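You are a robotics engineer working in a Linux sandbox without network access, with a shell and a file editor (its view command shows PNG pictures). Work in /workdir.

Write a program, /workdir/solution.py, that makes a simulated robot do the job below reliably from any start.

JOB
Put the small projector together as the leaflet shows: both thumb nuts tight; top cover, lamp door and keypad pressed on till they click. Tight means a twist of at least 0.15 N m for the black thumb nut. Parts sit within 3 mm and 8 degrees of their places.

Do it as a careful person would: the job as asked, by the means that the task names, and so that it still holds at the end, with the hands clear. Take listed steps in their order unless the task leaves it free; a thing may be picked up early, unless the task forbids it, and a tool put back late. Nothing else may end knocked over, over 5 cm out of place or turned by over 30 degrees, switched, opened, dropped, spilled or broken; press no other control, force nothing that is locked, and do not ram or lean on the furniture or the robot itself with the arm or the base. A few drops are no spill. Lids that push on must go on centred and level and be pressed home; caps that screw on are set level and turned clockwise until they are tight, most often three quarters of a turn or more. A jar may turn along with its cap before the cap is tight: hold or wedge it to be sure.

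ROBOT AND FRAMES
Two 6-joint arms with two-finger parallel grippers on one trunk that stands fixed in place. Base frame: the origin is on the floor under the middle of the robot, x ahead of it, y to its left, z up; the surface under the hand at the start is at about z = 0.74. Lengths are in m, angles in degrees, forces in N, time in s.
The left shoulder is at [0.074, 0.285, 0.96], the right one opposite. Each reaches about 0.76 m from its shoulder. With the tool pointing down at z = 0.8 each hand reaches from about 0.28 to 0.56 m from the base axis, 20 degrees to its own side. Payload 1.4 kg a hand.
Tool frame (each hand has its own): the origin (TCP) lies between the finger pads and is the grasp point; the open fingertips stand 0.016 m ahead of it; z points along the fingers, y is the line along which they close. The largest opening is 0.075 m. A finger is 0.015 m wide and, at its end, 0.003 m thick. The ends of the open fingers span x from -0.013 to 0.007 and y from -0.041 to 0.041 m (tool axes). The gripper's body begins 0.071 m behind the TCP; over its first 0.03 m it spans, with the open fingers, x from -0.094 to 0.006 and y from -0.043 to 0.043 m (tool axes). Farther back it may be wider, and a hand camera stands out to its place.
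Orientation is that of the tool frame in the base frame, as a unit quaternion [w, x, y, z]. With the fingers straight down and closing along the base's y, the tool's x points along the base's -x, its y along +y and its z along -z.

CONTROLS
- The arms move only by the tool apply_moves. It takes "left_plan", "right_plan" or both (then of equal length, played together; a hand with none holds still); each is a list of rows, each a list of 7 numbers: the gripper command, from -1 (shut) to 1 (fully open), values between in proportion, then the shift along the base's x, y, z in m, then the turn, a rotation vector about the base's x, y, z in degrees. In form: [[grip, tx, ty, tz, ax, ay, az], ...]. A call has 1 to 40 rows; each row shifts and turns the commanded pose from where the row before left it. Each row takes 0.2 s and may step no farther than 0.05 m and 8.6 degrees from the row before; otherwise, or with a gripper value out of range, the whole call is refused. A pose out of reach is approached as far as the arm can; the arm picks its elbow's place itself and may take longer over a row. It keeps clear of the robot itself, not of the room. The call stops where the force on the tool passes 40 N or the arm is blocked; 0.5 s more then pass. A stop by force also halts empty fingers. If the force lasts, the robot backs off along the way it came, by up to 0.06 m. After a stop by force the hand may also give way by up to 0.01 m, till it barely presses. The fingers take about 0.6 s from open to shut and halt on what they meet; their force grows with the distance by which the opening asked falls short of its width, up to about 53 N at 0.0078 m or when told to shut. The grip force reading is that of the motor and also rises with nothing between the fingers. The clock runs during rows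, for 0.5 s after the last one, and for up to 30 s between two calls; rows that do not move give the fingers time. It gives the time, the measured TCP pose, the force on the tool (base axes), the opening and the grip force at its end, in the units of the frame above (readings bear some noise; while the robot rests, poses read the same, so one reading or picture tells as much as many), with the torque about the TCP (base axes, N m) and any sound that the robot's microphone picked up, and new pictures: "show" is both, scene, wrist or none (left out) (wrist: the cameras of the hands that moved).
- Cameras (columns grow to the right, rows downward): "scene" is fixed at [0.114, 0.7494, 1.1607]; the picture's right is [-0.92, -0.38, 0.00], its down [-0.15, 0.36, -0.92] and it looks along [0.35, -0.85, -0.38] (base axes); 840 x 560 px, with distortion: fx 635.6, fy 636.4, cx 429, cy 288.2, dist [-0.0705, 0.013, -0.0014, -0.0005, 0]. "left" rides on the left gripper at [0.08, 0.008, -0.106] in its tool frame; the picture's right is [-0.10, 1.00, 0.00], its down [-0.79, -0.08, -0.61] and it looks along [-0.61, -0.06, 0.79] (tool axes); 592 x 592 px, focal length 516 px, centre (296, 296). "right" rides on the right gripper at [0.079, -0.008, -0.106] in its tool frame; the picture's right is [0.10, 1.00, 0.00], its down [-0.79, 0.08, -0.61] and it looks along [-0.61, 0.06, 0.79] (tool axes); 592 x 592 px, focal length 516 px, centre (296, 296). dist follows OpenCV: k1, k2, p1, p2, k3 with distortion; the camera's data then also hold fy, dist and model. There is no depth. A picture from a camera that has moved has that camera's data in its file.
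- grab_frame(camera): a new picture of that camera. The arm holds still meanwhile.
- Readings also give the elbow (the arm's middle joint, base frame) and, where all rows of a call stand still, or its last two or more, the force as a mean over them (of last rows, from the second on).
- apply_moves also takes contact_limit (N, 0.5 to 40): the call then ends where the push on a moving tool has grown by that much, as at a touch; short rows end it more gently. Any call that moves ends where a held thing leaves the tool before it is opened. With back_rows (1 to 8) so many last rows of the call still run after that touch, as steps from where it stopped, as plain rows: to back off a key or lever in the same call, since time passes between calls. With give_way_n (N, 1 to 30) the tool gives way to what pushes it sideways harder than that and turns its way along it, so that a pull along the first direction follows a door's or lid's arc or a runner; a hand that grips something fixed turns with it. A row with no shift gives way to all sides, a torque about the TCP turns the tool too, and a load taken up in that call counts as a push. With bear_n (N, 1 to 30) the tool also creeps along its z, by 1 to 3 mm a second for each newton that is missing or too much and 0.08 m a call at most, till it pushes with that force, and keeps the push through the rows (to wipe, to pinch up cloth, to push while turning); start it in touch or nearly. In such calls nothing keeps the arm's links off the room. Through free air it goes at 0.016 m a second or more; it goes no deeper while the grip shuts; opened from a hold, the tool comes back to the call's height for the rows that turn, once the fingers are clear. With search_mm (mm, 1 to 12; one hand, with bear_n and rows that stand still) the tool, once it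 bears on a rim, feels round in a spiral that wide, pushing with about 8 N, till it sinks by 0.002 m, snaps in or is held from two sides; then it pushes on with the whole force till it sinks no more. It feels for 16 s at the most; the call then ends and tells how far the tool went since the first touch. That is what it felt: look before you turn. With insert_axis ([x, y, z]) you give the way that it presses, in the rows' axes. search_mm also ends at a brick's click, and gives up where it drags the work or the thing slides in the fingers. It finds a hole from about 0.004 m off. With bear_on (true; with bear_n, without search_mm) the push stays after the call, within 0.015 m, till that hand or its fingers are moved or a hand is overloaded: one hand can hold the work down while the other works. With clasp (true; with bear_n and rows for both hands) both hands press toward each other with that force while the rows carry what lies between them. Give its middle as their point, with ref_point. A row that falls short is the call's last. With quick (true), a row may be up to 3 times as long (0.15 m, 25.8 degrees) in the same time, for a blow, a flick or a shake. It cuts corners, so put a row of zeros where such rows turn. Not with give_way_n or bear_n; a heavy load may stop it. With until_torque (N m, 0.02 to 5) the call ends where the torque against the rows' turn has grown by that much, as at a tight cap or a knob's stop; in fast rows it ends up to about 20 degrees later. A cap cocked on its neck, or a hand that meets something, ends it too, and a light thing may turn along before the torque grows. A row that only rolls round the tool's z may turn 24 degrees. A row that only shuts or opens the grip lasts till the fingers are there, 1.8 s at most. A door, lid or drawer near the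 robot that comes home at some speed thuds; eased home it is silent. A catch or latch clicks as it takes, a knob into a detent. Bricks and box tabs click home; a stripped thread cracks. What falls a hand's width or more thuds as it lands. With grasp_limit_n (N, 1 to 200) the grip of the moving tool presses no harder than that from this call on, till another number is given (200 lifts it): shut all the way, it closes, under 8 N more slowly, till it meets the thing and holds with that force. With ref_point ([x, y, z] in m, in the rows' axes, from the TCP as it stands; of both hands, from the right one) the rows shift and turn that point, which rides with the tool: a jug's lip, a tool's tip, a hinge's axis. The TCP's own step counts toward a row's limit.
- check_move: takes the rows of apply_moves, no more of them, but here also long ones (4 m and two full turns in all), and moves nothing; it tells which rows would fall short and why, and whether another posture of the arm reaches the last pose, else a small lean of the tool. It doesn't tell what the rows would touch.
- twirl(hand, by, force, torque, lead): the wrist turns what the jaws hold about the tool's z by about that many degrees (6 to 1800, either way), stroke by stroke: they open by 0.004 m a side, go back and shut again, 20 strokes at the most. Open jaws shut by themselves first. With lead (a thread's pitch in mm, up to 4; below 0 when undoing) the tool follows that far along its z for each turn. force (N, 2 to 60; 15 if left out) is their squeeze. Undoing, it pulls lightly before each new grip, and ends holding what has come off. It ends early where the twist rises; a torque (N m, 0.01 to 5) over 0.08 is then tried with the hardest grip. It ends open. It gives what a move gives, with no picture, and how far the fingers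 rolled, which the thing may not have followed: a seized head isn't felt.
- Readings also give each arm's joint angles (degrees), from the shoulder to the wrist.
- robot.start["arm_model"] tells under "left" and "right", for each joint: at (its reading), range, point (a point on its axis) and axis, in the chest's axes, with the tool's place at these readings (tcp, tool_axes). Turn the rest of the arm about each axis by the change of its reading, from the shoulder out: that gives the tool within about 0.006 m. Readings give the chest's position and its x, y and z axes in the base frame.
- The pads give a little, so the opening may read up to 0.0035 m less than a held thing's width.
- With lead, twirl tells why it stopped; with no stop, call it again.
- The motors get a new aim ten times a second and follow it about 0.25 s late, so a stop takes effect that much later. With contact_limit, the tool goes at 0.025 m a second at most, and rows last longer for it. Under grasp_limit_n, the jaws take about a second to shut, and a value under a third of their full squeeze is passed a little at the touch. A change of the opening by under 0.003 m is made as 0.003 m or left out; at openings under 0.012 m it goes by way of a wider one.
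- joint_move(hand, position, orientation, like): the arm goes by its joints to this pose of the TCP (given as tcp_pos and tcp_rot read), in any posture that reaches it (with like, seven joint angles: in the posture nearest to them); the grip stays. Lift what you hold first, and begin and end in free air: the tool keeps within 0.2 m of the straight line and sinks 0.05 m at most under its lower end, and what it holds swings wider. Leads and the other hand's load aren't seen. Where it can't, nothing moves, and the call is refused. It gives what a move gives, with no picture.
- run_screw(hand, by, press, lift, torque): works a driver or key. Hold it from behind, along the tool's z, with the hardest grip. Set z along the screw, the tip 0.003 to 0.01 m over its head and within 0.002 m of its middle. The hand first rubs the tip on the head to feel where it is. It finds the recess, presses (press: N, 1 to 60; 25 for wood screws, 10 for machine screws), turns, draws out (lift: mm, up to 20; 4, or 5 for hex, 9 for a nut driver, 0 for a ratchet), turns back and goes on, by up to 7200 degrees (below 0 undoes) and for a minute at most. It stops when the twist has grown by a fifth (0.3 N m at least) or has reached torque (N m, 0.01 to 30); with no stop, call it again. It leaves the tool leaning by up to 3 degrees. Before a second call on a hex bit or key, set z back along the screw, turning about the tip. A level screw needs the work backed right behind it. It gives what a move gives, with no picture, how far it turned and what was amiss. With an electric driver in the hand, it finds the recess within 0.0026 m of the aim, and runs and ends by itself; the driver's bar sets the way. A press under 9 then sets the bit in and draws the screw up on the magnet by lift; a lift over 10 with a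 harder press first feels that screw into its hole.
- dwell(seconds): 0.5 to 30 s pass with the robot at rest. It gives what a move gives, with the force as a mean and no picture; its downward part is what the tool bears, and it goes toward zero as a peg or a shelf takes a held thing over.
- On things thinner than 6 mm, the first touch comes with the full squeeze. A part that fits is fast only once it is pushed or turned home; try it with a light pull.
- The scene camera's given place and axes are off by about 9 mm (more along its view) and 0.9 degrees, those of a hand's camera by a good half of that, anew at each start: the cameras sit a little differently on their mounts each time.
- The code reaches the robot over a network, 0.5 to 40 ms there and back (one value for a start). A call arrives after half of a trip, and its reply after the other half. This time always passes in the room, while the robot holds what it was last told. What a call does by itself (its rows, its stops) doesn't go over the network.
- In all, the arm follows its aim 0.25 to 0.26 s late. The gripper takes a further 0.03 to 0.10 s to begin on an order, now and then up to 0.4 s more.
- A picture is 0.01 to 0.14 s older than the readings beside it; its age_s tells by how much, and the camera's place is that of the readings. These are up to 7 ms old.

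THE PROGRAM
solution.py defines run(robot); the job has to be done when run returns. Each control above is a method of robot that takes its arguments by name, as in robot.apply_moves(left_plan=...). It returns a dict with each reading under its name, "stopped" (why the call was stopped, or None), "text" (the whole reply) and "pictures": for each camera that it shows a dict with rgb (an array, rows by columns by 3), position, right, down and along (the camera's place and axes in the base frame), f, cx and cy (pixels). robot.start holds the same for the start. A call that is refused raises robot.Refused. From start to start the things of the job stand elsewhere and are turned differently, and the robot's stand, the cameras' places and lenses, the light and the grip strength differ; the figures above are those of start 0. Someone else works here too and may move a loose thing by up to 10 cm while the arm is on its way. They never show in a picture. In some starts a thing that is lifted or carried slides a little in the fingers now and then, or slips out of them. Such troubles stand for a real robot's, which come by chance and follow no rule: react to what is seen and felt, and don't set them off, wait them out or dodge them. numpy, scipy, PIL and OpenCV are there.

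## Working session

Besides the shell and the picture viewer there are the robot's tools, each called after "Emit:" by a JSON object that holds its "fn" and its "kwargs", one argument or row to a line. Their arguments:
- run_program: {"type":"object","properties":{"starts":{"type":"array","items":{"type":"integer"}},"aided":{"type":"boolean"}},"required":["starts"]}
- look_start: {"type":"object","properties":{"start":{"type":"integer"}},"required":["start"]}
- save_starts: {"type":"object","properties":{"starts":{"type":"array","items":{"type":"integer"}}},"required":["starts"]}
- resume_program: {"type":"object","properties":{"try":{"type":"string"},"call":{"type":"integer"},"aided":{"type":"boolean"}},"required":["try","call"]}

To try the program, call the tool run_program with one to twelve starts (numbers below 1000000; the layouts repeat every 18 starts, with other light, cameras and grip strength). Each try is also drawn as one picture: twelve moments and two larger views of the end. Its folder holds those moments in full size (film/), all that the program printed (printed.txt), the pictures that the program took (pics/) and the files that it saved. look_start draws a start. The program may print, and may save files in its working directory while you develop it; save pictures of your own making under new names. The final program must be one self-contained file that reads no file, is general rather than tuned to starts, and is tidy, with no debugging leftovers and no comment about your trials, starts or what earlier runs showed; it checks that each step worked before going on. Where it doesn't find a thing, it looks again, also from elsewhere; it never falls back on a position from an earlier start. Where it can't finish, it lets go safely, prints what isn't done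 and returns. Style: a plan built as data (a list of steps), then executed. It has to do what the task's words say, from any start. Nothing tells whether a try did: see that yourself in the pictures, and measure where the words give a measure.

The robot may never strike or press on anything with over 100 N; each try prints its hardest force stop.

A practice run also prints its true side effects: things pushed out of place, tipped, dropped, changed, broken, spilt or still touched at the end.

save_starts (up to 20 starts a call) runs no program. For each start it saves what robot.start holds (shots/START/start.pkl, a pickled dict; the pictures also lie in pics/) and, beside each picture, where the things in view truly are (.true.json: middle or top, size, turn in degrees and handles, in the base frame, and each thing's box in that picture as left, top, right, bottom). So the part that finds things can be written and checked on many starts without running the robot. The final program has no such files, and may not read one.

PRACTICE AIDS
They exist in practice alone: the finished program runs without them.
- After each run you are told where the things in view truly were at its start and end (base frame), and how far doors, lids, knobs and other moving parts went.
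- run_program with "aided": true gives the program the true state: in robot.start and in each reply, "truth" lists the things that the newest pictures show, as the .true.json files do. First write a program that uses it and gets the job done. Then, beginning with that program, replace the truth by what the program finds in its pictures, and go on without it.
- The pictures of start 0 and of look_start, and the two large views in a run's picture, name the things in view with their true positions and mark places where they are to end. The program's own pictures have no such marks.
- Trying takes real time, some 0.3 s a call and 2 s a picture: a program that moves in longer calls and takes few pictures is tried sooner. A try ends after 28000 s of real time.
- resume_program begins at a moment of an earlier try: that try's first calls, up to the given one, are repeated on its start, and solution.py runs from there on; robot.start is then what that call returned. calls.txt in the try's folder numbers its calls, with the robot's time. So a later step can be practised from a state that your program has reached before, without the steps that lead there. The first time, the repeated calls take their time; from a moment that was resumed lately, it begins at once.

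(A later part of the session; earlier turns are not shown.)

```bash
cd /workdir; cat src/e_map.py src/f_room.py
```

```text
# ------------------------------- where things are, and how the arms are misread

TWO_FACED = ("fan", "cover", "case")
LARGE = ("case", "cover", "holder")
HALF_TURN = flat(0, 0, 0, 180)


def lever(T, point):
    """Turns a twist about a pose's origin into the same twist about another point."""
    x, y, z = np.radians(point - T[:3, 3]) * 1000
    M = np.eye(6)
    M[:3, 3:] = [[0, z, -y], [-z, 0, x], [y, -x, 0]]
    return M


def axes_of(T):
    return np.kron(np.eye(2), T[:3, :3])


class Thing:
    """One thing of the job. It stands on the bench, or rides with a hand or another thing."""

    def __init__(self, name, kind, slot):
        self.name, self.kind, self.slot, self.shape = name, KINDS[kind], slot, KINDS[kind].shape
        self.sort, self.parent, self.local, self.last, self.fitted = kind, None, None, None, False
        self.merit, self.facing, self.grounded = 0.0, 0.0, True

    @property
    def T(self):
        return self.local if self.parent is None else self.parent.T @ self.local

    @property
    def known(self):
        return self.local is not None

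    @property
    def certain(self):
        """Whether it is known, and also which way round it stands."""
        return self.known and (self.sort not in TWO_FACED or self.facing > 0.25)

    @property
    def middle(self):
        return carry(self.T, self.kind.middle)

    def forget(self):
        self.last = self.middle if self.known else self.last
        self.parent, self.local, self.fitted, self.merit, self.facing = None, None, False, 0.0, 0.0

    def rides_with(self, other):
        return self.parent is other or isinstance(self.parent, Thing) and self.parent.rides_with(other)

    def slopes(self, size):
        """How the pose follows the map's numbers."""
        H = np.zeros((6, size))
        if self.parent is not None:
            H = lever(self.parent.T, self.T[:3, 3]) @ self.parent.slopes(size)
        H[:, self.slot] = np.eye(6) if self.parent is None else axes_of(self.parent.T)
        return H

    def correct(self, by):
        self.local = twisted(self.local, by)


class Calibration:
    """Takes an arm's readings to the true poses of its camera and its fingers.

    The numbers are: six joint offsets, the wrist's sag, the shoulder's shift and tilt, the twist of
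    the camera's mount, and a further twist that holds only near the present pose."""

    SPREADS = np.r_[2, 2, 2, 3.5, 2, 2, 1.0, 6, 6, 6, 0.4, 0.4, 5, 5, 5, 0.4, 0.4, 0.4, 0.9, 0.9, 0.9, 0.15, 0.15, 0.15]

    def __init__(self, side, mount, slot):
        self.side, self.mount, self.slot = side, mount, slot
        self.numbers = np.zeros(len(self.SPREADS))
        self.fingers = inv(mount)
        self.read = self.viewed = self.cached = None

    def camera(self, read, numbers=None):
        x = self.numbers if numbers is None else numbers
        q = joints_of(self.side, read)
        true = q + x[:6]
        true[3] += x[6] * np.hypot(read[0, 2], read[1, 2])
        root = pose(shoulder(self.side))
        base = twisted(root, np.r_[x[7:12], 0]) @ inv(root)
        mount = self.mount @ twisted(np.eye(4), x[12:18] + x[18:])
        return base @ tool_of(self.side, true) @ inv(tool_of(self.side, q)) @ read @ mount

    def reading_for(self, T):
        """The pose that the arm reads when its fingers truly are at T."""
        read = T
        for _ in range(3):
            read = read @ inv(self.camera(read) @ self.fingers) @ T
            read = pose(read[:3, 3], turn(turn_of(read)))
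        return read

    def set_reading(self, read):
        self.read, self.cached = read, None
        self.T = self.camera(read) @ self.fingers

    def slopes(self, size):
        if self.cached is None:
            steps = np.eye(len(self.numbers)) * 0.01
            moved = [self.camera(self.read, self.numbers + step) @ self.fingers for step in steps]
            self.cached = np.array([twist(T, self.T) for T in moved]).T / 0.01
        H = np.zeros((6, size))
        H[:, self.slot] = self.cached
        return H

    def correct(self, by):
        self.numbers = self.numbers + by
        self.T = self.camera(self.read) @ self.fingers


class Map:
    """A Kalman filter over the poses of all things and the calibrations of both arms."""

    def __init__(self, mounts):
        count = len(Calibration.SPREADS)
        self.eyes = {hand: Calibration(SIDES[hand], mount, slice(k * count, (k + 1) * count))
                     for k, (hand, mount) in enumerate(mounts.items())}
        names = [(name, name) for name in KINDS if name not in ("spacer", "nut")]
        names += [(f"{kind} {k}", kind) for kind in ("spacer", "nut") for k in (1, 2)]
        self.things = {name: Thing(name, kind, slice(2 * count + 6 * k, 2 * count + 6 * k + 6))
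                       for k, (name, kind) in enumerate(names)}
        self.P = np.diag(np.r_[Calibration.SPREADS, Calibration.SPREADS, np.ones(6 * len(names) + 6)] ** 2)

    def __getitem__(self, name):
        return self.things[name]

    def known(self, *without):
        return [t for t in self.things.values() if t.known and t not in without]

    def put(self, thing, T, spreads, parent=None):
        """Sets a thing's pose anew, with spreads along and about its parent's axes."""
        thing.parent, thing.local = parent, T if parent is None else inv(parent.T) @ T
        self.P[thing.slot], self.P[:, thing.slot] = 0, 0
        self.loosen(thing, np.maximum(spreads, 0.1))

    def trial(self, kind, T, spreads):
        """A thing that is only supposed, to be tried against a picture."""
        thing = Thing(kind, kind, slice(len(self.P) - 6, len(self.P)))
        self.put(thing, T, spreads)
        return thing

    def put_turned(self, thing, T):
        """Gives a thing another of the poses in which it looks the same."""
        thing.local = thing.local @ inv(thing.T) @ T

    def loosen(self, thing, spreads):
        self.P[thing.slot, thing.slot] += np.diag(np.asarray(spreads, float) ** 2)

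    def attend(self, view):
        """Makes a view the present one of its camera; what held only near the last one fades."""
        eye = view.eye
        eye.set_reading(view.read)
        if eye.viewed is not None:
            distance, angle = gap_between(eye.viewed, view.read)
            kept = 0.9 * np.exp(-distance / 0.1 - angle / 40)
            part = np.arange(eye.slot.stop - 6, eye.slot.stop)
            self.P[part] *= kept
            self.P[:, part] *= kept
            self.P[part, part] += (1 - kept ** 2) * Calibration.SPREADS[-6:] ** 2
            eye.correct(np.r_[np.zeros(len(eye.numbers) - 6), (kept - 1) * eye.numbers[-6:]])
        eye.viewed = view.read
        self.aim(view)

    def aim(self, view):
        view.camera = view.eye.T @ inv(view.eye.fingers)
        view.fingers = [(view.mask, view.eye.T)]

    def in_sight(self, view):
        """The things that may show in a view."""
        shown = []
        for thing in self.known():
            x, y, z = carry(inv(view.camera), thing.middle)
            if max(abs(x), abs(y)) < 0.6 * z + 0.6 * length(thing.kind.size):
                shown.append(thing)
        return shown

    def others(self, view, thing):
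        return [(other.shape, other.T) for other in self.in_sight(view) if other is not thing and other.sort != "leaflet"]

    def doubt(self, view, thing):
        """Slopes and covariance of a thing's pose as the view's camera would see it."""
        size = len(self.P)
        H = thing.slopes(size) - lever(view.eye.T, thing.T[:3, 3]) @ view.eye.slopes(size)
        return H, H @ self.P @ H.T + np.eye(6) * 0.03 ** 2

    def reach(self, view, thing, S):
        """How many pixels from where it is expected a thing with this covariance may show."""
        distance = max(0.1, length(thing.middle - view.camera[:3, 3]))
        spread = np.sqrt(np.diag(S)[:3].max()) / 1000 + np.radians(np.sqrt(np.diag(S)[3:].max())) * length(thing.kind.size) / 3
        return int(np.clip(3 * spread / distance * view.f, 7, 70))

    def match(self, view, thing, start=None, slack=None, others=None):
        """Fits a thing to the picture, as far from where it is expected as the doubt allows."""
        H, S = self.doubt(view, thing)
        if slack is not None:
            S = S + (H[:, thing.slot] * np.square(slack)) @ H[:, thing.slot].T
        reach = self.reach(view, thing, S) if start is None else 14
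        others = self.others(view, thing) if others is None else others
        fit = fit_pose(view, thing.shape, thing.T if start is None else start, np.linalg.inv(S), others, reach, thing.T)
        if reach > 20:
            fit = fit_pose(view, thing.shape, fit.T, np.linalg.inv(S), others, 10, thing.T)
        change = twist(fit.T, thing.T)
        fit.surprise, fit.doubt = float(change @ np.linalg.solve(S, change)), S
        return fit

    def learn(self, view, thing, fit):
        """Takes a fit into the map."""
        H, S = self.doubt(view, thing)
        pull = (fit.information + np.linalg.inv(fit.doubt)) @ twist(fit.T, thing.T)
        gain = self.P @ H.T @ np.linalg.inv(np.eye(6) + fit.information @ S)
        change = gain @ pull
        self.P -= gain @ fit.information @ H @ self.P
        self.P = (self.P + self.P.T) / 2
        self.correct(change)
        self.aim(view)
        if thing.sort in TWO_FACED and thing.parent is None and thing.facing < 1.5:
            thing.facing += preference(view, thing.shape, thing.T, thing.T @ HALF_TURN, self.others(view, thing))
            if thing.facing < 0:
                self.put_turned(thing, thing.T @ HALF_TURN)
                thing.facing *= -1

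    def measure(self, H, off, noise):
        """Learns that what the slopes H tell of, and what now is off by so much, is zero but for some noise."""
        gain = self.P @ H.T @ np.linalg.inv(H @ self.P @ H.T + np.diag(np.square(noise)))
        self.P -= gain @ H @ self.P
        self.correct(-gain @ off)

    def resting(self, kind, T):
        """The pose near T in which a thing rests flat on the bench, or on the holder."""
        rest, holder = at_rest(kind, T), self["holder"]
        on_holder = holder.known and np.all(np.abs(carry(inv(holder.T), rest[:3, 3]))[:2] < holder.shape.high[:2])
        return raised(rest, FLOOR / 1000 * (on_holder and kind not in LARGE))

    def ground(self, thing):
        """Learns that a thing rests flat on the bench or on the holder, unless it stands across the holder's edge."""
        holder, corners, level = self["holder"], carry(thing.T, thing.shape.corners), BENCH
        if thing is not holder:
            feet = carry(inv(holder.T), corners[corners[:, 2] < corners[:, 2].min() + 0.0085])
            beyond = (np.abs(feet[:, :2]) - holder.shape.high[:2]).max(1)
            if beyond.min() < 0.002 and beyond.max() > -0.002:
                return
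            level += FLOOR / 1000 * (beyond.max() < 0)
        axis = max([*thing.T[:3, :3].T, *-thing.T[:3, :3].T], key=lambda axis: axis[2])
        lean = np.degrees(np.cross((0, 0, 1), axis))
        foot = thing.T[2, 3] + ((corners - thing.T[:3, 3]) @ axis).min() * (lean_of(thing.T) > 45)
        self.measure(thing.slopes(len(self.P))[2:5], np.r_[(foot - level) * 1000, lean[:2]], (0.25, 0.2, 0.2))

    def correct(self, change):
        for item in [*self.eyes.values(), *self.known()]:
            item.correct(change[item.slot])

    def relation(self, thing, host, S):
        """How far (mm) a thing is from the pose S on its host, with the slopes and the covariance of that."""
        size = len(self.P)
        H = (thing.slopes(size) - lever(host.T, thing.T[:3, 3]) @ host.slopes(size))[:3]
        return twist(thing.T, host.T @ S)[:3], H, H @ self.P @ H.T

    def could_be_at(self, thing, host, S):
        off, _, spread = self.relation(thing, host, S)
        return off @ np.linalg.solve(spread + np.eye(3) * 0.45 ** 2, off) < 9

    def touches(self, thing, host, S):
        """Learns that a thing is as high as the pose S on its host."""
        off, H, _ = self.relation(thing, host, S)
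        self.measure(H[2:], off[2:], [0.3])

    def flex(self, eye):
        """Allows for the give of an arm that bears on something."""
        part = np.arange(eye.slot.stop - 6, eye.slot.stop - 3)
        self.P[part, part] += 1.5 ** 2

    def observe(self, view, thing, slack=None):
        """Looks for a thing where it should be, or within some slack of that, and learns from it if it is there."""
        fit = self.match(view, thing, slack=slack)
        fit.good = fit.count >= 25 and fit.surprise < 35 and fit.share >= (0.5 if slack is None else 0.6)
        if fit.good:
            if slack is not None:
                self.loosen(thing, slack)
            self.learn(view, thing, fit)
        return fit


# ------------------------------------------------------------ room for the hand

FULL_OPENING = 0.075
MARGINS = (1, 2, 3, 4, 6, 9)
SQUEEZE_COST = {0: np.inf, 1: 7.0, 2: 2.2, 3: 0.9, 4: 0.4, 6: 0.15, 9: 0.0}
CAMERA_SPOT = np.array([0.082, 0.0, -0.109])


def hand_points():
    """Points on the fingers (y as of a shut hand) and on the rail and the camera, with room to spare."""
    sections = np.array(FINGER_SECTIONS)[::-1]
    finger = []
    for z in [*np.arange(16, -30, -3.0), *np.arange(-32, -65, -6.0)]:
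        x0, x1, y0, y1 = (np.interp(z, sections[:, 0], column) for column in sections[:, 1:].T)
        step = 3.0 if z > -30 else 6.0
        finger += [(x, y1, z) for x in np.linspace(x0, x1, int((x1 - x0) / step) + 2)]
        finger += [(x, y, z) for x in (x0, x1) for y in np.linspace(y0, y1, int((y1 - y0) / step) + 2)[:-1]]
    rail = [(x, y, z) for x in range(-102, 23, 8) for y in range(-72, 73, 8) for z in (-56, -90) if z == -56 or x > 10]
    ball = np.mgrid[-3:4, -3:4, -3:4].reshape(3, -1).T
    ball = ball[np.abs(ball).max(1) == 3]
    camera = ball / np.linalg.norm(ball, axis=1)[:, None] * 21 + CAMERA_SPOT * 1000
    return np.array(finger) / 1000, np.vstack([rail, camera]) / 1000


FINGER_POINTS, BODY_POINTS = hand_points()


def gripper_points(opening):
    finger = FINGER_POINTS + (0, opening / 2, 0)
    return np.vstack([finger, finger * (1, -1, 1), BODY_POINTS])


def box_points(shape, step=0.02):
    """Points throughout the box round a shape."""
    lines = [np.linspace(a, b, int((b - a) / step) + 2) for a, b in zip(shape.low, shape.high)]
    return np.stack(np.meshgrid(*lines), -1).reshape(-1, 3)


class Relief:
    """The heights of a scene in cells of 1 mm, widened by each of the margins and, for travel, by more."""

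    def __init__(self, scene, ground=BENCH):
        tops = []
        for shape, T in scene:
            tops += np.split(carry(T, shape.corners), shape.starts[1:])
        everything = np.vstack(tops + [[(0.4, 0, 0)]] * (not tops))[:, :2]
        self.corner = everything.min(0) - 0.03
        self.size = np.ceil((everything.max(0) + 0.03 - self.corner) * 1000).astype(int)
        heights = np.full(self.size[::-1], ground, np.float32)
        for top in sorted(tops, key=lambda top: top[:, 2].max()):
            outline = cv2.convexHull(np.rint((top[:, :2] - self.corner) * 16000).astype(np.int32))
            cv2.fillConvexPoly(heights, outline, float(top[:, 2].max()), shift=4)
        self.layers = []
        for margin in range(1, MARGINS[-1] + 1):
            if margin in MARGINS:
                self.layers.append(heights)
            heights = cv2.dilate(heights, cv2.getStructuringElement(cv2.MORPH_CROSS if margin % 2 else cv2.MORPH_RECT, (3, 3)))
        self.wide, self.top = cv2.dilate(heights, np.ones((25, 25), np.uint8)), float(heights.max())

    def cells(self, points):
        x, y = np.clip(np.rint((points[:, :2] - self.corner) * 1000).astype(int), 0, self.size - 1).T
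        return y, x

    def clearance(self, points):
        """About how many mm the points keep from the scene, also while they rise straight up."""
        points = points[points[:, 2] < self.top + 0.003]
        cells, passed = self.cells(points), 0
        for margin, layer in zip(MARGINS, self.layers):
            if np.any(points[:, 2] < layer[cells] + min(margin, 6) * 0.00025):
                break
            passed = margin
        return passed

    def rise(self, points):
        """How far the points must rise to be above all that is near them."""
        return float(np.max(self.wide[self.cells(points)] - points[:, 2]))


def scene_view(picture):
    K = np.array([[picture["f"], 0, picture["cx"]], [0, picture.get("fy", picture["f"]), picture["cy"]], [0, 0, 1]])
    plain = K.copy()
    plain[1, 1] = picture["f"]
    rgb = cv2.undistort(np.asarray(picture["rgb"]), K, np.asarray(picture.get("dist", np.zeros(5)), float), None, plain)
    return View({**picture, "rgb": rgb}, camera_pose(picture))


class Bench:
    """A grid that tells where the bench may be, where things may stand on it, and where it is bare."""

    CELL, CORNER, SIZE = 0.004, np.array([0.16, -0.72]), (200, 360)
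    COARSE = np.s_[3:180:6, 15:-15:6]

    def __init__(self, overview):
        self.points = self.CORNER + np.moveaxis(np.indices(self.SIZE), 0, -1) * self.CELL
        self.ground = np.dstack([self.points, np.full(self.SIZE, BENCH)]).reshape(-1, 3)
        self.places = self.ground.reshape(*self.SIZE, 3)[self.COARSE].reshape(-1, 3) + (0, 0, 0.01)
        self.votes = np.zeros((2, *self.SIZE))
        shown, bare = self.as_shown(overview, np.zeros(overview.size[::-1], bool))
        _, parts, stats, _ = cv2.connectedComponentsWithStats(cv2.morphologyEx(bare, cv2.MORPH_OPEN, disc(2)))
        top = cv2.findNonZero((parts == 1 + stats[1:, 4].argmax()).astype(np.uint8))
        self.top = cv2.fillConvexPoly(np.zeros(self.SIZE, np.uint8), cv2.boxPoints(cv2.minAreaRect(top)).astype(np.int32), 1)
        taken = cv2.morphologyEx(cv2.erode(self.top, disc(3)) & shown & (1 - bare), cv2.MORPH_OPEN, disc(1))
        first_row = top[..., 1].min()
        self.top[first_row:] |= 1 - shown[first_row:]
        self.possible = cv2.dilate(self.top, disc(10))
        self.promise = np.maximum(cv2.dilate(taken, disc(6)), 0.2 * cv2.dilate(self.top, disc(4)))

    def as_shown(self, view, hidden):
        """The cells that a view shows, and those that it shows bare."""
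        seen = carry(inv(view.camera), self.ground)
        pixels = view.pixels(seen)
        column, row = np.clip(np.rint(pixels), 0, np.array(view.size) - 1).astype(int).T
        shown = view.inside(pixels, 3) & (seen[:, 2] > 0.05) & ~hidden[row, column]
        return np.array([shown, shown & (view.bare[row, column] > 0.5)], np.uint8).reshape(2, *self.SIZE)

    def note(self, view, scene):
        self.votes += self.as_shown(view, view.hidden | view.cover(scene, 8))

    def cells(self, points):
        index = np.clip(np.rint((points[..., :2] - self.CORNER) / self.CELL).astype(int), 0, np.array(self.SIZE) - 1)
        return index[..., 0], index[..., 1]

    def covered(self, scene):
        grid = np.zeros(self.SIZE, np.uint8)
        for shape, T in scene:
            x, y = self.cells(carry(T, shape.corners))
            cv2.fillConvexPoly(grid, cv2.convexHull(np.c_[y, x].astype(np.int32)), 1)
        return grid

    def leaflet_pose(self, scene):
        """The leaflet's foot is where a wide stretch that is not bare begins behind the things."""
        taken = np.sign(self.votes[0] - 2 * self.votes[1]) * cv2.erode(self.top, disc(8))
        taken = np.where(self.covered(scene), -1, taken).astype(np.float32)
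        offsets, best = np.moveaxis(np.mgrid[-35:36, -65:66], 0, -1) * self.CELL, []
        for yaw in range(-15, 16, 3):
            x, y = np.moveaxis(offsets @ rz(yaw)[:2, :2], -1, 0)
            pattern = (np.abs(y) < 0.22) * (x > -0.02) * (x < 0.06) * np.sign(x)
            scores = cv2.filter2D(taken, -1, pattern.astype(np.float32), borderType=cv2.BORDER_CONSTANT)
            scores[self.points[..., 0] < 0.5] = -np.inf
            best.append((scores.max(), flat(*self.points.reshape(-1, 2)[scores.argmax()], BENCH, yaw)))
        return max(best, key=lambda item: item[0])[1]

    def room(self, scene=()):
        """For each cell, how far it is from the bench's edge and from these things."""
        bare = (self.votes[1] > 0.55 * self.votes[0]).astype(np.uint8)
        bare = np.where(self.votes[0] > 0, cv2.morphologyEx(bare, cv2.MORPH_CLOSE, disc(1)), cv2.morphologyEx(bare, cv2.MORPH_CLOSE, disc(12)))
        return cv2.distanceTransform(np.pad(bare & (1 - self.covered(scene)), 1), cv2.DIST_L2, 5)[1:-1, 1:-1] * self.CELL
```

```bash
cd /workdir; cat src/g_arm.py src/i_scout.py
```

```text
# ---------------------------------------------------------------- the arms

LONGEST, HEADROOM = 0.513, 0.018
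SLACK = np.array([0.7, 0.7, 0.7, 0.7, 0.8, 0.9])
STIFFNESS = np.radians([80, 80, 80, 10, 10, 10])


class Trouble(Exception):
    """A step did not go as it should."""


class Impossible(Exception):
    """The work cannot go on."""


class Lost(Trouble):
    """A thing is not where it was taken to be."""

    def __init__(self, thing):
        super().__init__(f"the {thing.kind.title} is not where it was")
        self.thing = thing


def tool_turn(yaw, tilt=0.0):
    """The tool pointing down, its camera behind it, and tilted ahead in the direction of yaw."""
    return rz(yaw) @ ry(-tilt) @ DOWN


def camera_pose(picture):
    axes = np.array([picture[name] for name in ("right", "down", "along")]).T
    return pose(picture["position"], Rotation.from_matrix(axes).as_matrix())


def tool_pose(reply, hand):
    w, x, y, z = reply[hand + "_tcp_rot"]
    return pose(reply[hand + "_tcp_pos"], Rotation.from_quat([x, y, z, w]).as_matrix())


class Arm:
    """Moves one hand to true poses, and takes its pictures."""

    def __init__(self, robot, hand, world):
        self.robot, self.hand, self.side, self.world = robot, hand, SIDES[hand], world
        self.eye, self.gain, self.held = world.eyes[hand], None, None
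        self.take_in(robot.start)
        self.aim, self.bias, self.grip = self.read, np.zeros(6), FULL_OPENING

    def take_in(self, reply):
        self.reply, self.read = reply, tool_pose(reply, self.hand)
        self.opening = reply[self.hand + "_opening"]
        self.force, self.torque = (reply[self.hand + name][2] for name in ("_contact_force", "_wrist_torque"))
        self.eye.set_reading(self.read)

    @property
    def T(self):
        return self.eye.T

    def play(self, path, pace=1.0, **options):
        """Runs through poses as the arm reads them, and openings of the jaws; tells why it stopped early, if it did."""
        rows = []
        for item in path:
            if np.ndim(item) == 0:
                self.grip, item = item, self.aim
            shift, turning = item[:3, 3] - self.aim[:3, 3], turn_of(item[:3, :3] @ self.aim[:3, :3].T)
            n = int(np.ceil(max(1, length(shift) / 0.049 / pace, length(turning) / 8.5 / pace)))
            grip = float(np.clip(2 * self.grip / FULL_OPENING - 1, -1, 1))
            rows += [[grip, *(shift / n).tolist(), *(turning / n).tolist()]] * n
            self.aim = item
        if pace > 1:
            options["quick"] = True
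        for first in range(0, len(rows), 40):
            self.take_in(self.robot.apply_moves(**{self.hand + "_plan": rows[first:first + 40]}, **options))
            why = self.reply["stopped"] or next((text for key, text in self.reply.items() if "out of reach" in key), None)
            if why:
                self.resync()
                return why
        return None

    def move(self, path, **options):
        why = self.play(path, **options)
        if why:
            raise Trouble(why)

    def resync(self):
        self.aim, self.bias = self.read, np.zeros(6)

    def retrim(self):
        """In free air: renews the trim of the aim wherever it is off by more than friction explains."""
        lag = twist(self.aim, self.read)
        self.bias = np.where(np.abs(lag - self.bias) > (5, 5, 5, 1.5, 1.5, 1.5), lag, self.bias)

    def aim_for(self, T, push=0.0):
        """What to command so that the soft joints hold the tool at T while it pushes straight down."""
        aim = twisted(self.eye.reading_for(T), self.bias)
        q = joints_of(self.side, aim)
        here = tool_of(self.side, q)
        levers = np.array([(tool_of(self.side, q + step) - here)[2, 3] for step in np.eye(6) * 0.1]) / np.radians(0.1)
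        return tool_of(self.side, q - push * levers / STIFFNESS) @ inv(here) @ aim

    def go(self, T, **options):
        """Straight to a true pose."""
        self.move([self.aim_for(T)], **options)

    def set_grip(self, opening, **options):
        self.move([opening], **options)

    def path_between(self, A, B, level, step):
        """Poses from above A to above B at a height of the tool's centre, the joints turning evenly."""
        ends = [raised(E, max(0.0, level - E[2, 3])) for E in (A, B)]
        first, last = (posture_of(self.side, E) for E in ends)
        n = int(np.ceil(max(1, np.abs(first - last)[[0, 3, 4, 5]].max() / 160 / step, gap_between(*ends)[0] / step)))
        path = []
        for t in np.linspace(0, 1, n + 1):
            posture = first + (last - first) * t
            posture[2] += max(0.0, level - pose_of(self.side, posture)[2, 3])
            posture[1] = min(posture[1], np.sqrt(LONGEST ** 2 - posture[2] ** 2))
            path.append(pose_of(self.side, posture))
        return path

    def outline(self, opening=None):
        """Points on the hand and on what it holds, in the tool's frame."""
        points = gripper_points(max(self.opening, self.grip) if opening is None else opening)[::4]
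        if self.held is None:
            return points
        return np.vstack([points, carry(self.held.local, box_points(self.held.shape))])

    def relief(self, *without):
        return Relief([(t.shape, t.T) for t in self.world.known(*without) if not t.rides_with(self.eye)])

    def above(self, T, opening=None, spare=0.006):
        """The pose T, raised until the hand and its load are above all that is near."""
        return raised(T, max(0.0, self.relief().rise(carry(T, self.outline(opening))) + spare))

    def safe_level(self, T):
        """The lowest height of the tool's centre at which it passes over everything on its way to T."""
        relief, points, level = self.relief(), self.outline(), min(self.T[2, 3], T[2, 3])
        for P in self.path_between(self.T, T, level, 0.012):
            level = max(level, P[2, 3] + relief.rise(carry(P, points)) + HEADROOM)
        return level

    def travel(self, T, level=0.0):
        """To a true pose, over all that is known and no lower than level."""
        level = max(level, self.safe_level(T))
        self.retrim()
        goal = self.aim_for(T)
        level += max(goal[2, 3] - T[2, 3], self.aim[2, 3] - self.T[2, 3])
        path = self.path_between(self.aim, goal, level, 0.04)
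        if path[0][2, 3] > self.aim[2, 3] + 0.005:
            path.insert(0, path[0])
        if path[-1][2, 3] > goal[2, 3] + 0.015:
            path += [path[-1], raised(goal, 0.01)]
        self.move(path + [goal])

    def miss(self, T):
        return twist(self.eye.reading_for(T), self.read)

    def descend(self, T, pace=0.2):
        """Straight down to a pose, making up for what friction holds back."""
        self.go(T, pace=pace)
        lag = self.miss(T)[2]
        if lag < -1.2:
            self.bias[2] += max(lag, -5.0)
            self.go(T, pace=pace)

    def settle(self, T, tolerance, tries=6):
        """Comes down to a pose, every joint from the same side each time, and trims the aim until it is met."""
        for _ in range(tries):
            goal = self.aim_for(T)
            q = joints_of(self.side, goal)
            up = joints_of(self.side, raised(goal, 0.002)) - q
            away = up + np.where(up < -0.02, -1, 1) * SLACK
            run_in = [tool_of(self.side, q + away * share) @ inv(tool_of(self.side, q)) @ goal for share in (1, 1, 0.6, 0.25)]
            self.move(run_in + [goal])
            miss = self.miss(T)
            if length(miss[:2]) < tolerance and abs(miss[2]) < 1.5 + tolerance and length(miss[3:]) < 0.2 + 0.6 * tolerance:
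                return
            self.bias += miss * (1.0 if length(miss[:3]) > 1.5 else 0.7)

    def look(self):
        picture = self.robot.grab_frame(camera=self.hand)["pictures"][self.hand]
        view = View(picture, np.eye(4), gain=self.gain)
        self.gain = view.gain
        view.eye, view.read = self.eye, camera_pose(picture) @ inv(self.eye.mount)
        view.mask = gripper_shape(self.opening, 0.8)
        self.world.attend(view)
        return view

    def find_fingers(self):
        """Learns where the open fingers are before the camera, from another side if need be; returns the view."""
        best = Fit(None)
        for yaw in (0, -30, 30):
            if yaw:
                self.go(self.T @ flat(0, 0, 0, yaw))
            view = self.look()
            shape, due = gripper_shape(self.opening), view.camera @ inv(self.eye.mount)
            view.fingers = []
            for nearer in (-0.008, 0, 0.008):
                fit = fit_pose(view, shape, shifted(due, view.camera[:3, 2] * nearer), belief(6, 0.4), (), 45, due)
                fit = fit_pose(view, shape, fit.T, belief(6, 0.4), (), 10, due)
                fit.T = inv(view.camera) @ fit.T
                best = max(best, fit, key=lambda fit: fit.share)
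            if best.share > 0.65:
                break
        if best.share < 0.3:
            raise Impossible(f"the {self.hand} camera does not show the fingers")
        self.eye.fingers = best.T
        self.eye.set_reading(self.read)
        self.world.aim(view)
        return view


# ---------------------------------------------------------------- looking

NUDGED = np.array([5, 5, 0, 0, 0, 6])
IN_HAND = np.array([0.6, 0.3, 0.6, 0.4, 0.8, 0.4])
SLID = np.array([5, 0.5, 5, 2, 9, 2])


def overlap(*pair):
    """Whether two things would take up the same room."""
    small, large = sorted(pair, key=lambda thing: length(thing.kind.size))
    points = carry(inv(large.T) @ small.T, small.kind.middle + (box_points(small.shape, 0.01) - small.kind.middle) * 0.7)
    inside = np.all((points > large.shape.low - (0, 0, 0.02)) & (points < large.shape.high), 1)
    return inside.any() and (large.sort != "holder" or small.sort in LARGE)


def first_guess(kind):
    """Spreads of the pose of a thing that has just been found; a small one may stand on the holder."""
    return (40, 40, 0.2, 0.2, 0.2, 12) if kind in LARGE else (40, 40, 5, 3.5, 3.5, 12)


class Scout:
    """The robot at its bench: what it knows of it, and how it finds out more."""

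    def __init__(self, robot):
        start = robot.start
        self.world = Map({hand: inv(tool_pose(start, hand)) @ camera_pose(start["pictures"][hand]) for hand in SIDES})
        self.arms = {hand: Arm(robot, hand, self.world) for hand in SIDES}
        self.bench = Bench(scene_view(start["pictures"]["scene"]))
        self.robot, self.working, self.lookouts = robot, None, {}

    def park(self, arm):
        arm.travel(pose((0.3, 0.55 * arm.side, 0.96), tool_turn(40 * arm.side)), 0.93)

    def use(self, arm):
        """Gives the room over the bench to one arm."""
        if self.working not in (None, arm):
            self.park(self.working)
        self.working = arm

    def in_sight(self, arm):
        return sorted(self.world.in_sight(self.view), key=lambda thing: (thing is not arm.held, -length(thing.kind.size)))

    def see(self, arm, *wanted):
        """Takes a picture and learns from all that it shows; tells whether the wanted things are in it."""
        self.view, self.fits = view, fits = arm.look(), {}
        for thing in self.in_sight(arm):
            if thing is arm.held:
                self.world.loosen(thing, IN_HAND)
            fits[thing] = self.world.observe(view, thing)
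            if not fits[thing].good and (thing in wanted or thing is arm.held):
                fits[thing] = self.world.observe(view, thing, SLID if thing is arm.held else NUDGED)
        return all(thing in fits and fits[thing].good for thing in wanted)

    def confirm(self, arm, confirmed):
        """Adds to a set the things that the last picture shows just where they are taken to be."""
        world, view = self.world, self.view
        for thing in self.in_sight(arm):
            if thing not in confirmed and world.reach(view, thing, world.doubt(view, thing)[1]) < 24:
                fit = world.match(view, thing)
                if fit.count >= 30 and fit.surprise < 35 and fit.share >= (0.72 if thing.merit else 0.5):
                    world.learn(view, thing, fit)
                    confirmed.add(thing)

    def try_out(self, kind, T, others):
        """Fits a supposed thing to the last picture; returns it with its merit, which is zero for a poor fit."""
        thing = self.world.trial(kind, self.world.resting(kind, T), first_guess(kind))
        scene = [(other.shape, other.T) for other in others]
        fit = self.world.match(self.view, thing, T, others=scene)
        if fit.count >= 40 and fit.share > 0.68 and fit.surprise < 25:
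            agreed, shown = resemblance(self.view, thing.shape, fit.T, scene)
            merit = fit.share * agreed * fit.count ** 0.2
            thing.merit = merit * (merit > 1.05 and shown > (0.35 if kind in LARGE else 0.6))
        thing.local = fit.T
        return thing

    def adopt(self, found, confirmed):
        """Enters a thing that was found into the map: as one that is known already, or in place of weaker claims."""
        world, view = self.world, self.view
        standing = [t for t in world.things.values() if t.parent is None and t.sort != "leaflet"]
        twins = [t for t in standing if t.sort == found.sort and t not in confirmed]
        turns = (found.T, found.T @ HALF_TURN) if found.sort in TWO_FACED else copies(found.sort, found.T)
        for thing in (t for t in twins if t.known):
            fit = world.match(view, thing, min(turns, key=lambda T: gap_between(T, thing.T)[1]))
            if fit.surprise < 35 and fit.share > 0.6:
                break
        else:
            rivals = [t for t in standing if t.known and overlap(found, t)]
            thing = min(twins, key=lambda t: (t not in rivals, t.merit), default=None)
            if thing is None or any(t.merit >= found.merit or t in confirmed for t in rivals + [thing]):
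                return
            for other in rivals + [thing]:
                other.forget()
            world.put(thing, world.resting(found.sort, found.T), first_guess(found.sort))
            thing.grounded = found.sort in LARGE
            fit = world.match(view, thing, found.T)
        world.learn(view, thing, fit)
        thing.merit = max(thing.merit, found.merit)
        confirmed.add(thing)

    def scan(self, arm):
        """Takes a picture and enters into the map whatever it shows; returns the things that it shows."""
        world, confirmed = self.world, set()
        self.view = view = arm.look()
        self.confirm(arm, confirmed)
        riding = [t for t in world.known() if t.parent is not None]
        hidden = view.hidden | view.cover([(t.shape, t.T) for t in [*confirmed, *riding] if t.sort != "holder"], 2)
        pixels = np.indices(view.size[::-1])[::-1].reshape(2, -1).T
        on_bench = self.bench.possible[self.bench.cells(view.on_level(pixels, BENCH + 0.02))] > 0
        finder, before = Finder(view, hidden, on_bench.reshape(hidden.shape)), view.camera
        kinds = {t.sort for t in world.things.values() if t not in confirmed and t.parent is None} - {"leaflet"}
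        found = [self.try_out(kind, T, confirmed) for kind in sorted(kinds)
                 for stance in range(len(stances(kind))) for _, T in finder.sightings(kind, stance)]
        for thing in sorted((thing for thing in found if thing.merit), key=lambda thing: -thing.merit):
            thing = self.try_out(thing.sort, view.camera @ inv(before) @ thing.T, confirmed)
            if thing.merit:
                self.adopt(thing, confirmed)
        self.confirm(arm, confirmed)
        return confirmed

    def missing(self):
        return [thing for thing in self.world.things.values() if not thing.certain and thing.sort != "leaflet"]

    def search(self, interest, done):
        """Looks wherever there is most of interest, till the gain that is left says it is done; returns the views."""
        bench, views = self.bench, []
        interest = (interest * bench.possible)[bench.COARSE].ravel()
        costs = {arm: spots.costs.copy() for arm, spots in self.lookouts.items() if arm.held is None or arm.held.sort not in LARGE}
        for _ in range(32):
            puzzling = [thing for thing in self.missing() if thing.known]
            options = [(*self.lookouts[arm].best(arm.T, interest, puzzling, costs[arm]), arm) for arm in costs]
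            index, gain, arm = max(options, key=lambda option: option[1] * (1.0 if option[2] is self.working else 0.45))
            if done(gain):
                break
            self.use(arm)
            arm.travel(self.lookouts[arm].poses[index], 0.92)
            costs[arm][index] += 10
            shown = [(thing.shape, thing.T) for thing in self.scan(arm) if thing.certain and thing.sort != "holder"]
            odd = bench.as_shown(self.view, self.view.hidden | (self.view.bare > 0.5) | self.view.cover(shown, 10))[0]
            odd = cv2.dilate(cv2.morphologyEx(odd, cv2.MORPH_OPEN, disc(1)), disc(5))[bench.COARSE].ravel()
            interest = interest * (1 - np.where(odd, 0.6, 0.95) * self.lookouts[arm].shown_from(arm.T))
            views.append(self.view.without_colours())
        self.ground_all()
        return views

    def ground_all(self):
        for thing in self.world.known():
            if not thing.grounded and self.world["holder"].known:
                self.world.ground(thing)
                thing.grounded = True

    def chart(self, views):
        """Notes where these views show the bare bench, and where the leaflet stands."""
        scene = [(thing.shape, thing.T) for thing in self.world.known()]
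        for view in views:
            view.camera = view.eye.camera(view.read)
            self.bench.note(view, scene)
        self.bench.votes += self.bench.covered(scene)
        self.world.put(self.world["leaflet"], self.bench.leaflet_pose(scene), np.zeros(6))

    def survey(self):
        """Gets to know the hands, the bench and all that is on it."""
        for arm in self.arms.values():
            self.park(arm)
        for arm in self.arms.values():
            self.lookouts[arm] = Lookouts(arm, arm.find_fingers(), self.bench.places)
        self.chart(self.search(self.bench.promise, lambda gain: gain < 12 and not self.missing()))
        return True

    def find(self, thing):
        """Looks for a thing, first about where it was last seen and then all over the bench."""
        near = np.zeros(self.bench.SIZE) if thing.last is None else np.sum((self.bench.points - thing.last[:2]) ** 2, -1)
        self.search(np.exp(-near / 0.09 ** 2) + 0.02, lambda gain: thing.certain)
        if not thing.known:
            raise Impossible(f"the {thing.kind.title} is nowhere to be seen")
```

```bash
cd /workdir; cat src/h_plan.py
```

```text
# ------------------------------------------------- choosing grips and routes

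# x, y and the height of the fingertips on the part, direction of closing, width (mm), and a cost
GRIPS = {
    "wheel": [(0, 0, 30, 0, 44, 0), (0, 0, 30, 90, 8, 0.8)],
    "optics": [(0, y, 20, 0, 56, cost) for y, cost in ((-6, 0), (4, 0.5), (15, 2), (-16, 1))] + [(0, 9.3, 35.5, 90, 24, 1.5)],
    "fan": [(0, 0, 34, 0, 50, 0), (0, 0, 34, 90, 15, 0.8), (-17, 0, 34, 90, 15, 2)],
    "lamp": [(0, 0, 36.5, 0, 8, 0.2), (0, 0, 21, 90, 46, 0), (0, 0, 21, 0, 46, 0.3),
             (0, -16, 24, 0, 46, 2), (16, 0, 24, 90, 46, 2)],
    "ballast": [(0, 0, 22, 0, 56, 0), (0, 0, 20, 90, 12, 0.5)],
    "blower": [(x, 0, 6.5, 90, 46, (x / 12) ** 2) for x in (-9, 0, 9, 16)],
    "mains": [(0, 0, 9, 90, 26, 0), (0, 0, 12, 0, 27.4, 1)],
    "filter": [(0, 0, 27, 0, 50, 0), (0, 0, 28, 90, 10, 0.8)],
    "speaker": [(0, 0, 17, 0, 36, 0), (0, 0, 17, 90, 12, 0.8)],
    "spacer": [(0, 0, 14, 0, 12, 0)],
    "video": [(0, 0, 6, 90, 23.4, 0), (0, 0, 6, 0, 24, 0.5)],
    "nut": [(0, 0, 10, 0, 22.4, 0)],
    "keypad": [(0, 0, 6.5, 90, 30, 0), (0, 0, 6.5, 0, 48, 0.3)],
    "door": [(0, 0, 9.5, 90, 6.8, 0), (0, 0, 9.5, 0, 30, 0.5)],
    "cover": [(30, 61.4, 32, 90, 27.2, 0), (-46, -66.6, 32, 90, 16.7, 0.5), (-88.5, -34, 32, 0, 33, 1), (78.6, 35, 32, 0, 52.8, 1)],
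    "case": [(x, s * 73.5, 13, 90, 3, abs(x) / 80) for x in (-75, -40, -10, 20, 75) for s in BOTH if (x, s) != (20, -1)]
            + [(s * 103.5, y, 13, 0, 3, 1) for y in (-50, 6) for s in BOTH],
}
TILTS = (-20, -10, 0, 10, 18, 25, 32, 38, 44, 50, 56, 62)
FINGERTIP = np.array([0.0, 0.0, 0.016])
TIGHT_ROOM = 0.0025
HOP = 3.0
YAWS = np.arange(0, 360, 15)


class Grip:
    """The tool's pose in a part's frame, the width between the fingers, and a cost."""

    def __init__(self, G, width, cost=0.0):
        self.G, self.width, self.cost = G, width, cost

    def opening(self, room):
        return float(np.clip(self.width + 2 * room, 0.0125, FULL_OPENING))

    def clearance(self, relief, T):
        return relief.clearance(carry(T @ self.G, gripper_points(self.opening(TIGHT_ROOM))))


def upright_grip(spot, yaw, tilt, width, cost):
    R = tool_turn(yaw, tilt)
    tip = np.asarray(spot, float) + (0, 0, 6 * abs(np.sin(np.radians(tilt))))
    tip[:2] += rz(yaw)[:2, 0] * 5 * np.sin(np.radians(tilt))
    return Grip(pose(tip / 1000 - R @ FINGERTIP, R), width / 1000, cost)


@functools.cache
def grips_of(kind):
    """The grips on an upright part, but for those that its symmetry repeats."""
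    own = Relief([(KINDS[kind].shape, np.eye(4))], ground=0.0)
    ways = (90, -90) if KINDS[kind].symmetry == 1 else (90,)
    grips = [upright_grip((x, y, z), angle + way, tilt, width, cost)
             for x, y, z, angle, width, cost in GRIPS[kind] for way in ways for tilt in TILTS]
    return [grip for grip in grips if grip.clearance(own, np.eye(4))]


def righting_grips(thing):
    """Grips on a part that lies on its side; they close along the axis about which it stands up."""
    up = np.r_[thing.T[2, :2], 0] / length(thing.T[2, :2])
    axis, corners, grips = np.cross(up, (0, 0, 1)), thing.shape.solids[0].corners, []
    tip = corners.mean(0) * (1, 1, 1.4) + up * max(0.0, 0.0068 - np.ptp(corners @ up) / 2)
    for way in BOTH:
        for tilt in np.radians((34, 40, 45, 50, 56)):
            z = -np.cos(tilt) * up - (0, 0, np.sin(tilt))
            R = np.c_[np.cross(way * axis, z), way * axis, z]
            grips.append(Grip(pose(tip - R @ FINGERTIP, R), float(np.ptp(corners @ axis))))
    return grips


def copies(kind, T):
    """The poses in which a part looks as it does at T."""
    count = KINDS[kind].symmetry
    return np.array([T @ flat(0, 0, 0, 360 * k / count) for k in range(count)])


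def strain(arm, T):
    """Costs for how awkward true tool poses are for the arm; infinite where they are out of reach."""
    x = arm.eye.numbers
    read = T @ inv(arm.eye.mount @ twisted(np.eye(4), x[12:18]) @ arm.eye.fingers)
    read[..., :3, 3] -= x[7:10] / 1000
    posture = posture_of(arm.side, read)
    spare = LONGEST - np.hypot(posture[1], np.maximum(-posture[2], posture[2] + 0.05))
    q = np.moveaxis(joints_at(arm.side, posture), 0, -1) - x[:6]
    room = np.minimum(q - JOINT_LOW, JOINT_HIGH - q).min(-1)
    camera = T[..., 0, :3] @ CAMERA_SPOT + T[..., 0, 3]
    cost = (2 * np.maximum(0, 1 - spare / 0.04) ** 2 + np.maximum(0, 1 - room / 15) + np.maximum(0, 0.26 - posture[1]) / 0.05
            + (np.maximum(0, np.abs(posture[4]) - 20) / 25) ** 2)
    return np.where((spare > 0) & (room > 3) & (camera > 0.228) & (posture[1] > 0.16), cost, np.inf)


def tilt_of(T):
    """How far tool poses are tilted toward their camera's side."""
    return -np.degrees(np.arcsin(np.clip(T[..., 2, 0], -1, 1)))


def bench_cost(arm, T):
    return strain(arm, T) + (tilt_of(T) / 55) ** 2


def seat_cost(arm, kind, T):
    """Costs for tool poses that put a part into its place; a nut needs an upright hand that can turn."""
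    cost = strain(arm, T) + ((tilt_of(T) + 3) / 17) ** 2
    if kind != "nut":
        return cost
    stroke = np.max([strain(arm, T @ flat(0, 0, 0, angle)) for angle in (-50, 50)], 0)
    return np.where(np.abs(tilt_of(T)) < 2.5, cost + stroke, np.inf)


def swing_of(arm, T):
    """The angles between which the hand can roll about its own axis from a pose."""
    angles = np.arange(-240, 241, 5)
    blocked = strain(arm, T @ np.array([flat(0, 0, 0, angle) for angle in angles])) > 3.5
    return angles[blocked & (angles <= 0)].max(initial=-240) + 15, angles[blocked & (angles >= 0)].min(initial=240) - 15


def cheapest(bounds, extra, most=400):
    """The index at which bounds plus a costly extra is least, and that sum."""
    best, least = None, np.inf
    order = np.argsort(bounds, axis=None)[:most]
    for index in zip(*np.unravel_index(order, bounds.shape)):
        if bounds[index] >= least:
            break
        value = bounds[index] + extra(*index)
        if value < least:
            best, least = index, value
    return best, least


def spots_for(kind, room, bench, step=0.024):
    """Upright poses on the bench, by places and yaws, and how far each keeps from what is in the way."""
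    every = round(step / bench.CELL)
    places = bench.points[::every, ::every][room[::every, ::every] > 0.004]
    places = places[np.min([np.hypot(*(places - shoulder(side)[:2]).T) for side in SIDES.values()], 0) < 0.62]
    poses = np.array([[flat(0, 0, BENCH, yaw) for yaw in YAWS]] * len(places)).reshape(-1, len(YAWS), 4, 4)
    poses[..., :2, 3] = places[:, None]
    foot = np.unique(box_points(KINDS[kind].shape, 0.012)[:, :2], axis=0)
    turned = np.array([foot @ rz(yaw)[:2, :2].T for yaw in YAWS])
    return poses, np.array([room[bench.cells(turned + place)].min(1) for place in places]).reshape(-1, len(YAWS))


class Route:
    """The ways of a thing to its goals: straight, or by way of free spots where it is gripped anew."""

    def __init__(self, job, thing, goals, final, reserved=()):
        """With reserved, a scene that is yet to come about, the thing is only to be moved out of its way."""
        self.job, self.thing, self.goals, self.final = job, thing, goals, final
        scene = [(t.shape, t.T) for t in job.world.known(thing) if not t.rides_with(thing)]
        self.scene, self.relief, self.spots_only = scene + list(reserved), Relief(scene), bool(reserved)
        self.around_goal = Relief(reserved) if reserved else self.relief
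        self.hands = [(arm, grip) for arm in job.arms.values() for grip in grips_of(thing.sort)]
        self.spots = self.onward = None

    def to_goal(self, arm, grip):
        """The best goal for a thing held so, and its cost."""
        index, cost = cheapest(self.final(arm, self.goals @ grip.G),
                               lambda k: SQUEEZE_COST[grip.clearance(self.around_goal, self.goals[k])], 40)
        return index and self.goals[index], cost

    def study_spots(self):
        """For each free spot, the cost of going on from there with each hand and grip."""
        bench, count = self.job.bench, self.thing.kind.symmetry
        poses, margins = spots_for(self.thing.sort, bench.room(self.scene), bench)
        roomy = margins.max(1) > 0.016
        self.spots, margins = poses[roomy], margins[roomy]
        self.crowding = np.where(margins > 0.016, 1.5 * np.maximum(0, 1 - margins / 0.05) ** 2, np.inf)
        costs = np.stack([bench_cost(arm, self.spots @ grip.G) for arm, grip in self.hands], -1)
        gripping = np.array([grip.cost for _, grip in self.hands])
        ahead = np.array([self.to_goal(*hand)[1] for hand in self.hands])
        for _ in range(2):
            self.onward = (costs + gripping + ahead).reshape(len(costs), count, len(YAWS) // count, len(self.hands))
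            remaining = np.tile(self.onward.min((1, 3)), count) + self.crowding + HOP
            ahead = np.minimum(ahead, (costs + remaining[..., None]).min((0, 1), initial=np.inf))
        self.remaining = remaining

    def to_spot(self, arm, grip):
        """The best free spot for a thing held so, and the cost of the whole way from there."""
        if self.spots is None:
            self.study_spots()

        def squeezes(place, yaw):
            onward = self.onward[place, :, yaw % self.onward.shape[2]]
            turned = self.spots[place, yaw % self.onward.shape[2]::self.onward.shape[2]]
            again = cheapest(onward, lambda k, m: SQUEEZE_COST[self.hands[m][1].clearance(self.relief, turned[k])], 12)[1]
            return SQUEEZE_COST[grip.clearance(self.relief, self.spots[place, yaw])] + again - onward.min()

        index, cost = cheapest(bench_cost(arm, self.spots @ grip.G) + self.remaining, squeezes, 30)
        return index and self.spots[index], cost

    def destination(self, arm, grip):
        """Where a thing held so should go next, whether that is a goal, and the cost."""
        goal, straight = (None, np.inf) if self.spots_only else self.to_goal(arm, grip)
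        spot, roundabout = (None, np.inf) if straight < HOP + 1 else self.to_spot(arm, grip)
        return (goal, True, straight) if straight <= roundabout else (spot, False, roundabout)

    def first_grip(self, shunned=()):
        """The arm and grip with which to take the thing, its pose as that grip sees it, and the cost."""
        thing, options = self.thing, []
        lying = lean_of(thing.T) > 45
        starts = thing.T[None] if lying else copies(thing.sort, thing.T)
        hands = [(arm, grip) for arm in self.job.arms.values() for grip in righting_grips(thing)] if lying else self.hands
        for arm, grip in hands:
            tools = starts @ grip.G
            repeats = sum((np.abs(tools - T).max((1, 2)) < 0.1) * 2.5 for T in shunned)
            index, cost = cheapest(bench_cost(arm, tools) + grip.cost + repeats,
                                   lambda k: SQUEEZE_COST[grip.clearance(self.relief, starts[k])])
            if index:
                options.append((cost, arm, grip, starts[index]))
        best = (None, None, None, np.inf)
        for spots in (False, True):
            for cost, arm, grip, start in sorted(options, key=lambda option: option[0]):
                if cost + HOP * spots < best[3] and (spots or not self.spots_only):
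                    total = cost + (self.to_spot if spots else self.to_goal)(arm, grip)[1]
                    best = (arm, grip, start, total) if total < best[3] else best
        return best


def seated_scene(T, before):
    """The case at T with all that goes into it before the named part."""
    names = list(SEATS)[:list(SEATS).index(before)]
    return [(KINDS["case"].shape, T)] + [(KINDS[name.split()[0]].shape, T @ SEATS[name].in_case) for name in names]


def work_costs(job, places):
    """For poses of the case, the summed cost of fitting all parts that are still loose."""
    total = np.zeros(len(places))
    loose = [job.world[name] for name in SEATS if not job.world[name].fitted]
    for thing in sorted(loose, key=lambda thing: thing.sort != "nut"):
        relief, alive = Relief(seated_scene(np.eye(4), thing.name), ground=0.0), np.isfinite(total)
        seats = copies(thing.sort, SEATS[thing.name].in_case)[::3 if thing.kind.symmetry == ROUND else 1]
        least = np.full(alive.sum(), np.inf)
        for grip in grips_of(thing.sort):
            if not -15 < tilt_of(grip.G) < (1 if thing.sort == "nut" else 35):
                continue
            at_hand = thing.known and lean_of(thing.T) < 45
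            fetch = {arm: min(HOP + 1.5, bench_cost(arm, copies(thing.sort, thing.T) @ grip.G).min() if at_hand else np.inf)
                     for arm in job.arms.values()}
            for seat in seats:
                squeeze = SQUEEZE_COST[grip.clearance(relief, seat)] + grip.cost
                for arm in fetch if np.isfinite(squeeze) else ():
                    least = np.minimum(least, seat_cost(arm, thing.sort, places[alive] @ (seat @ grip.G)) + squeeze + fetch[arm])
        total[alive] += np.minimum(least, 25)
        total[total > total.min() + 60] = np.inf
    return total


def in_the_way(thing, places, margin=0.02):
    """Whether a thing stands where the case would at each of these poses."""
    rim = np.unique(box_points(thing.shape, 0.03)[:, :2], axis=0)
    rim = carry(thing.T, np.c_[rim, np.full(len(rim), thing.kind.middle[2])])
    local = (rim[:, :2] - places[..., None, :2, 3]) @ places[..., :2, :2]
    return np.any(np.all(np.abs(local) < KINDS["case"].size[:2] / 2 + margin, -1), -1)


def best_case_place(job):
    """Where the case should stand for the work: its present pose, if moving it is not worth the trouble."""
    world, case = job.world, job.world["case"]
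    others = [t for t in world.known(case) if t.parent is not case]
    fixed = [t for t in others if t.sort in ("holder", "cover")]
    places, margins = spots_for("case", job.bench.room([(t.shape, t.T) for t in fixed]), job.bench, 0.02)
    places, margins = places[margins > 0.018], margins[margins > 0.018]
    moving = np.min([bench_cost(arm, case.T @ grip.G) + bench_cost(arm, places @ grip.G) + grip.cost
                     for arm in job.arms.values() for grip in grips_of("case")
                     if np.isfinite(strain(arm, case.T @ grip.G))] + [np.full(len(places), np.inf)], 0)
    moving += HOP + np.maximum(0, 1 - margins / 0.04) * 2
    moving += sum(in_the_way(thing, places) * (HOP + 1) for thing in others if thing not in fixed)
    places, moving = np.concatenate([case.T[None], places[np.isfinite(moving)]]), np.r_[0, moving[np.isfinite(moving)]]
    return places[np.argmin(moving + work_costs(job, places))]


class Lookouts:
    """Tool poses high over the bench, their costs, and how well each shows each place on the bench."""

    def __init__(self, arm, view, places):
        poses = np.array([pose((x, y, z), tool_turn(np.degrees(np.arctan2(y - 0.3 * arm.side, x - 0.06)) + by, tilt))
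                          for x in np.arange(0.28, 0.64, 0.07) for y in np.arange(-0.15, 0.56, 0.07) * arm.side
                          for z in (0.92, 1.0) for by in range(-90, 91, 30) for tilt in (-20, -5, 10, 25)])
        costs = strain(arm, poses)
        self.poses, self.costs, self.places = poses[costs < 2.5], costs[costs < 2.5], places
        self.view, self.to_camera = view.without_colours(), inv(arm.eye.fingers)
        self.blind = cv2.dilate(np.pad(view.hidden, 1, constant_values=1).astype(np.uint8), disc(30))[1:-1, 1:-1]
        self.shown = np.array([self.shown_from(T) for T in self.poses], np.float32)

    def shown_from(self, T):
        camera = T @ self.to_camera
        column, row = np.clip(self.view.pixels(carry(inv(camera), self.places)), 0, np.array(self.view.size) - 1).astype(int).T
        sight = self.places - camera[:3, 3]
        distance = np.linalg.norm(sight, axis=1)
        return ((1 - self.blind[row, column]) * np.clip((0.65 - distance) / 0.2, 0, 1)
                * np.clip((-sight[:, 2] / distance - 0.42) / 0.25, 0, 1))

    def best(self, T, interest, puzzling, costs):
        """The index of the lookout that shows the most for the way to it from T, and that gain.

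        Puzzling things, of which it is not known which way they face, should be seen from that side."""
        gains = self.shown @ interest
        for thing in puzzling:
            sight = thing.middle - (self.poses @ self.to_camera)[:, :3, 3]
            side = np.abs(sight @ thing.T[:3, 1]) / np.linalg.norm(sight, axis=1)
            gains += 40 * side ** 2 * self.shown[:, np.linalg.norm(self.places - thing.middle, axis=1).argmin()]
        way = np.linalg.norm(self.poses[:, :3, 3] - T[:3, 3], axis=1) + 0.2 * np.linalg.norm(self.poses[:, :3, 0] - T[:3, 0], axis=1)
        gains /= 1 + 0.1 * costs + 0.5 * way
        return gains.argmax(), gains.max()
```

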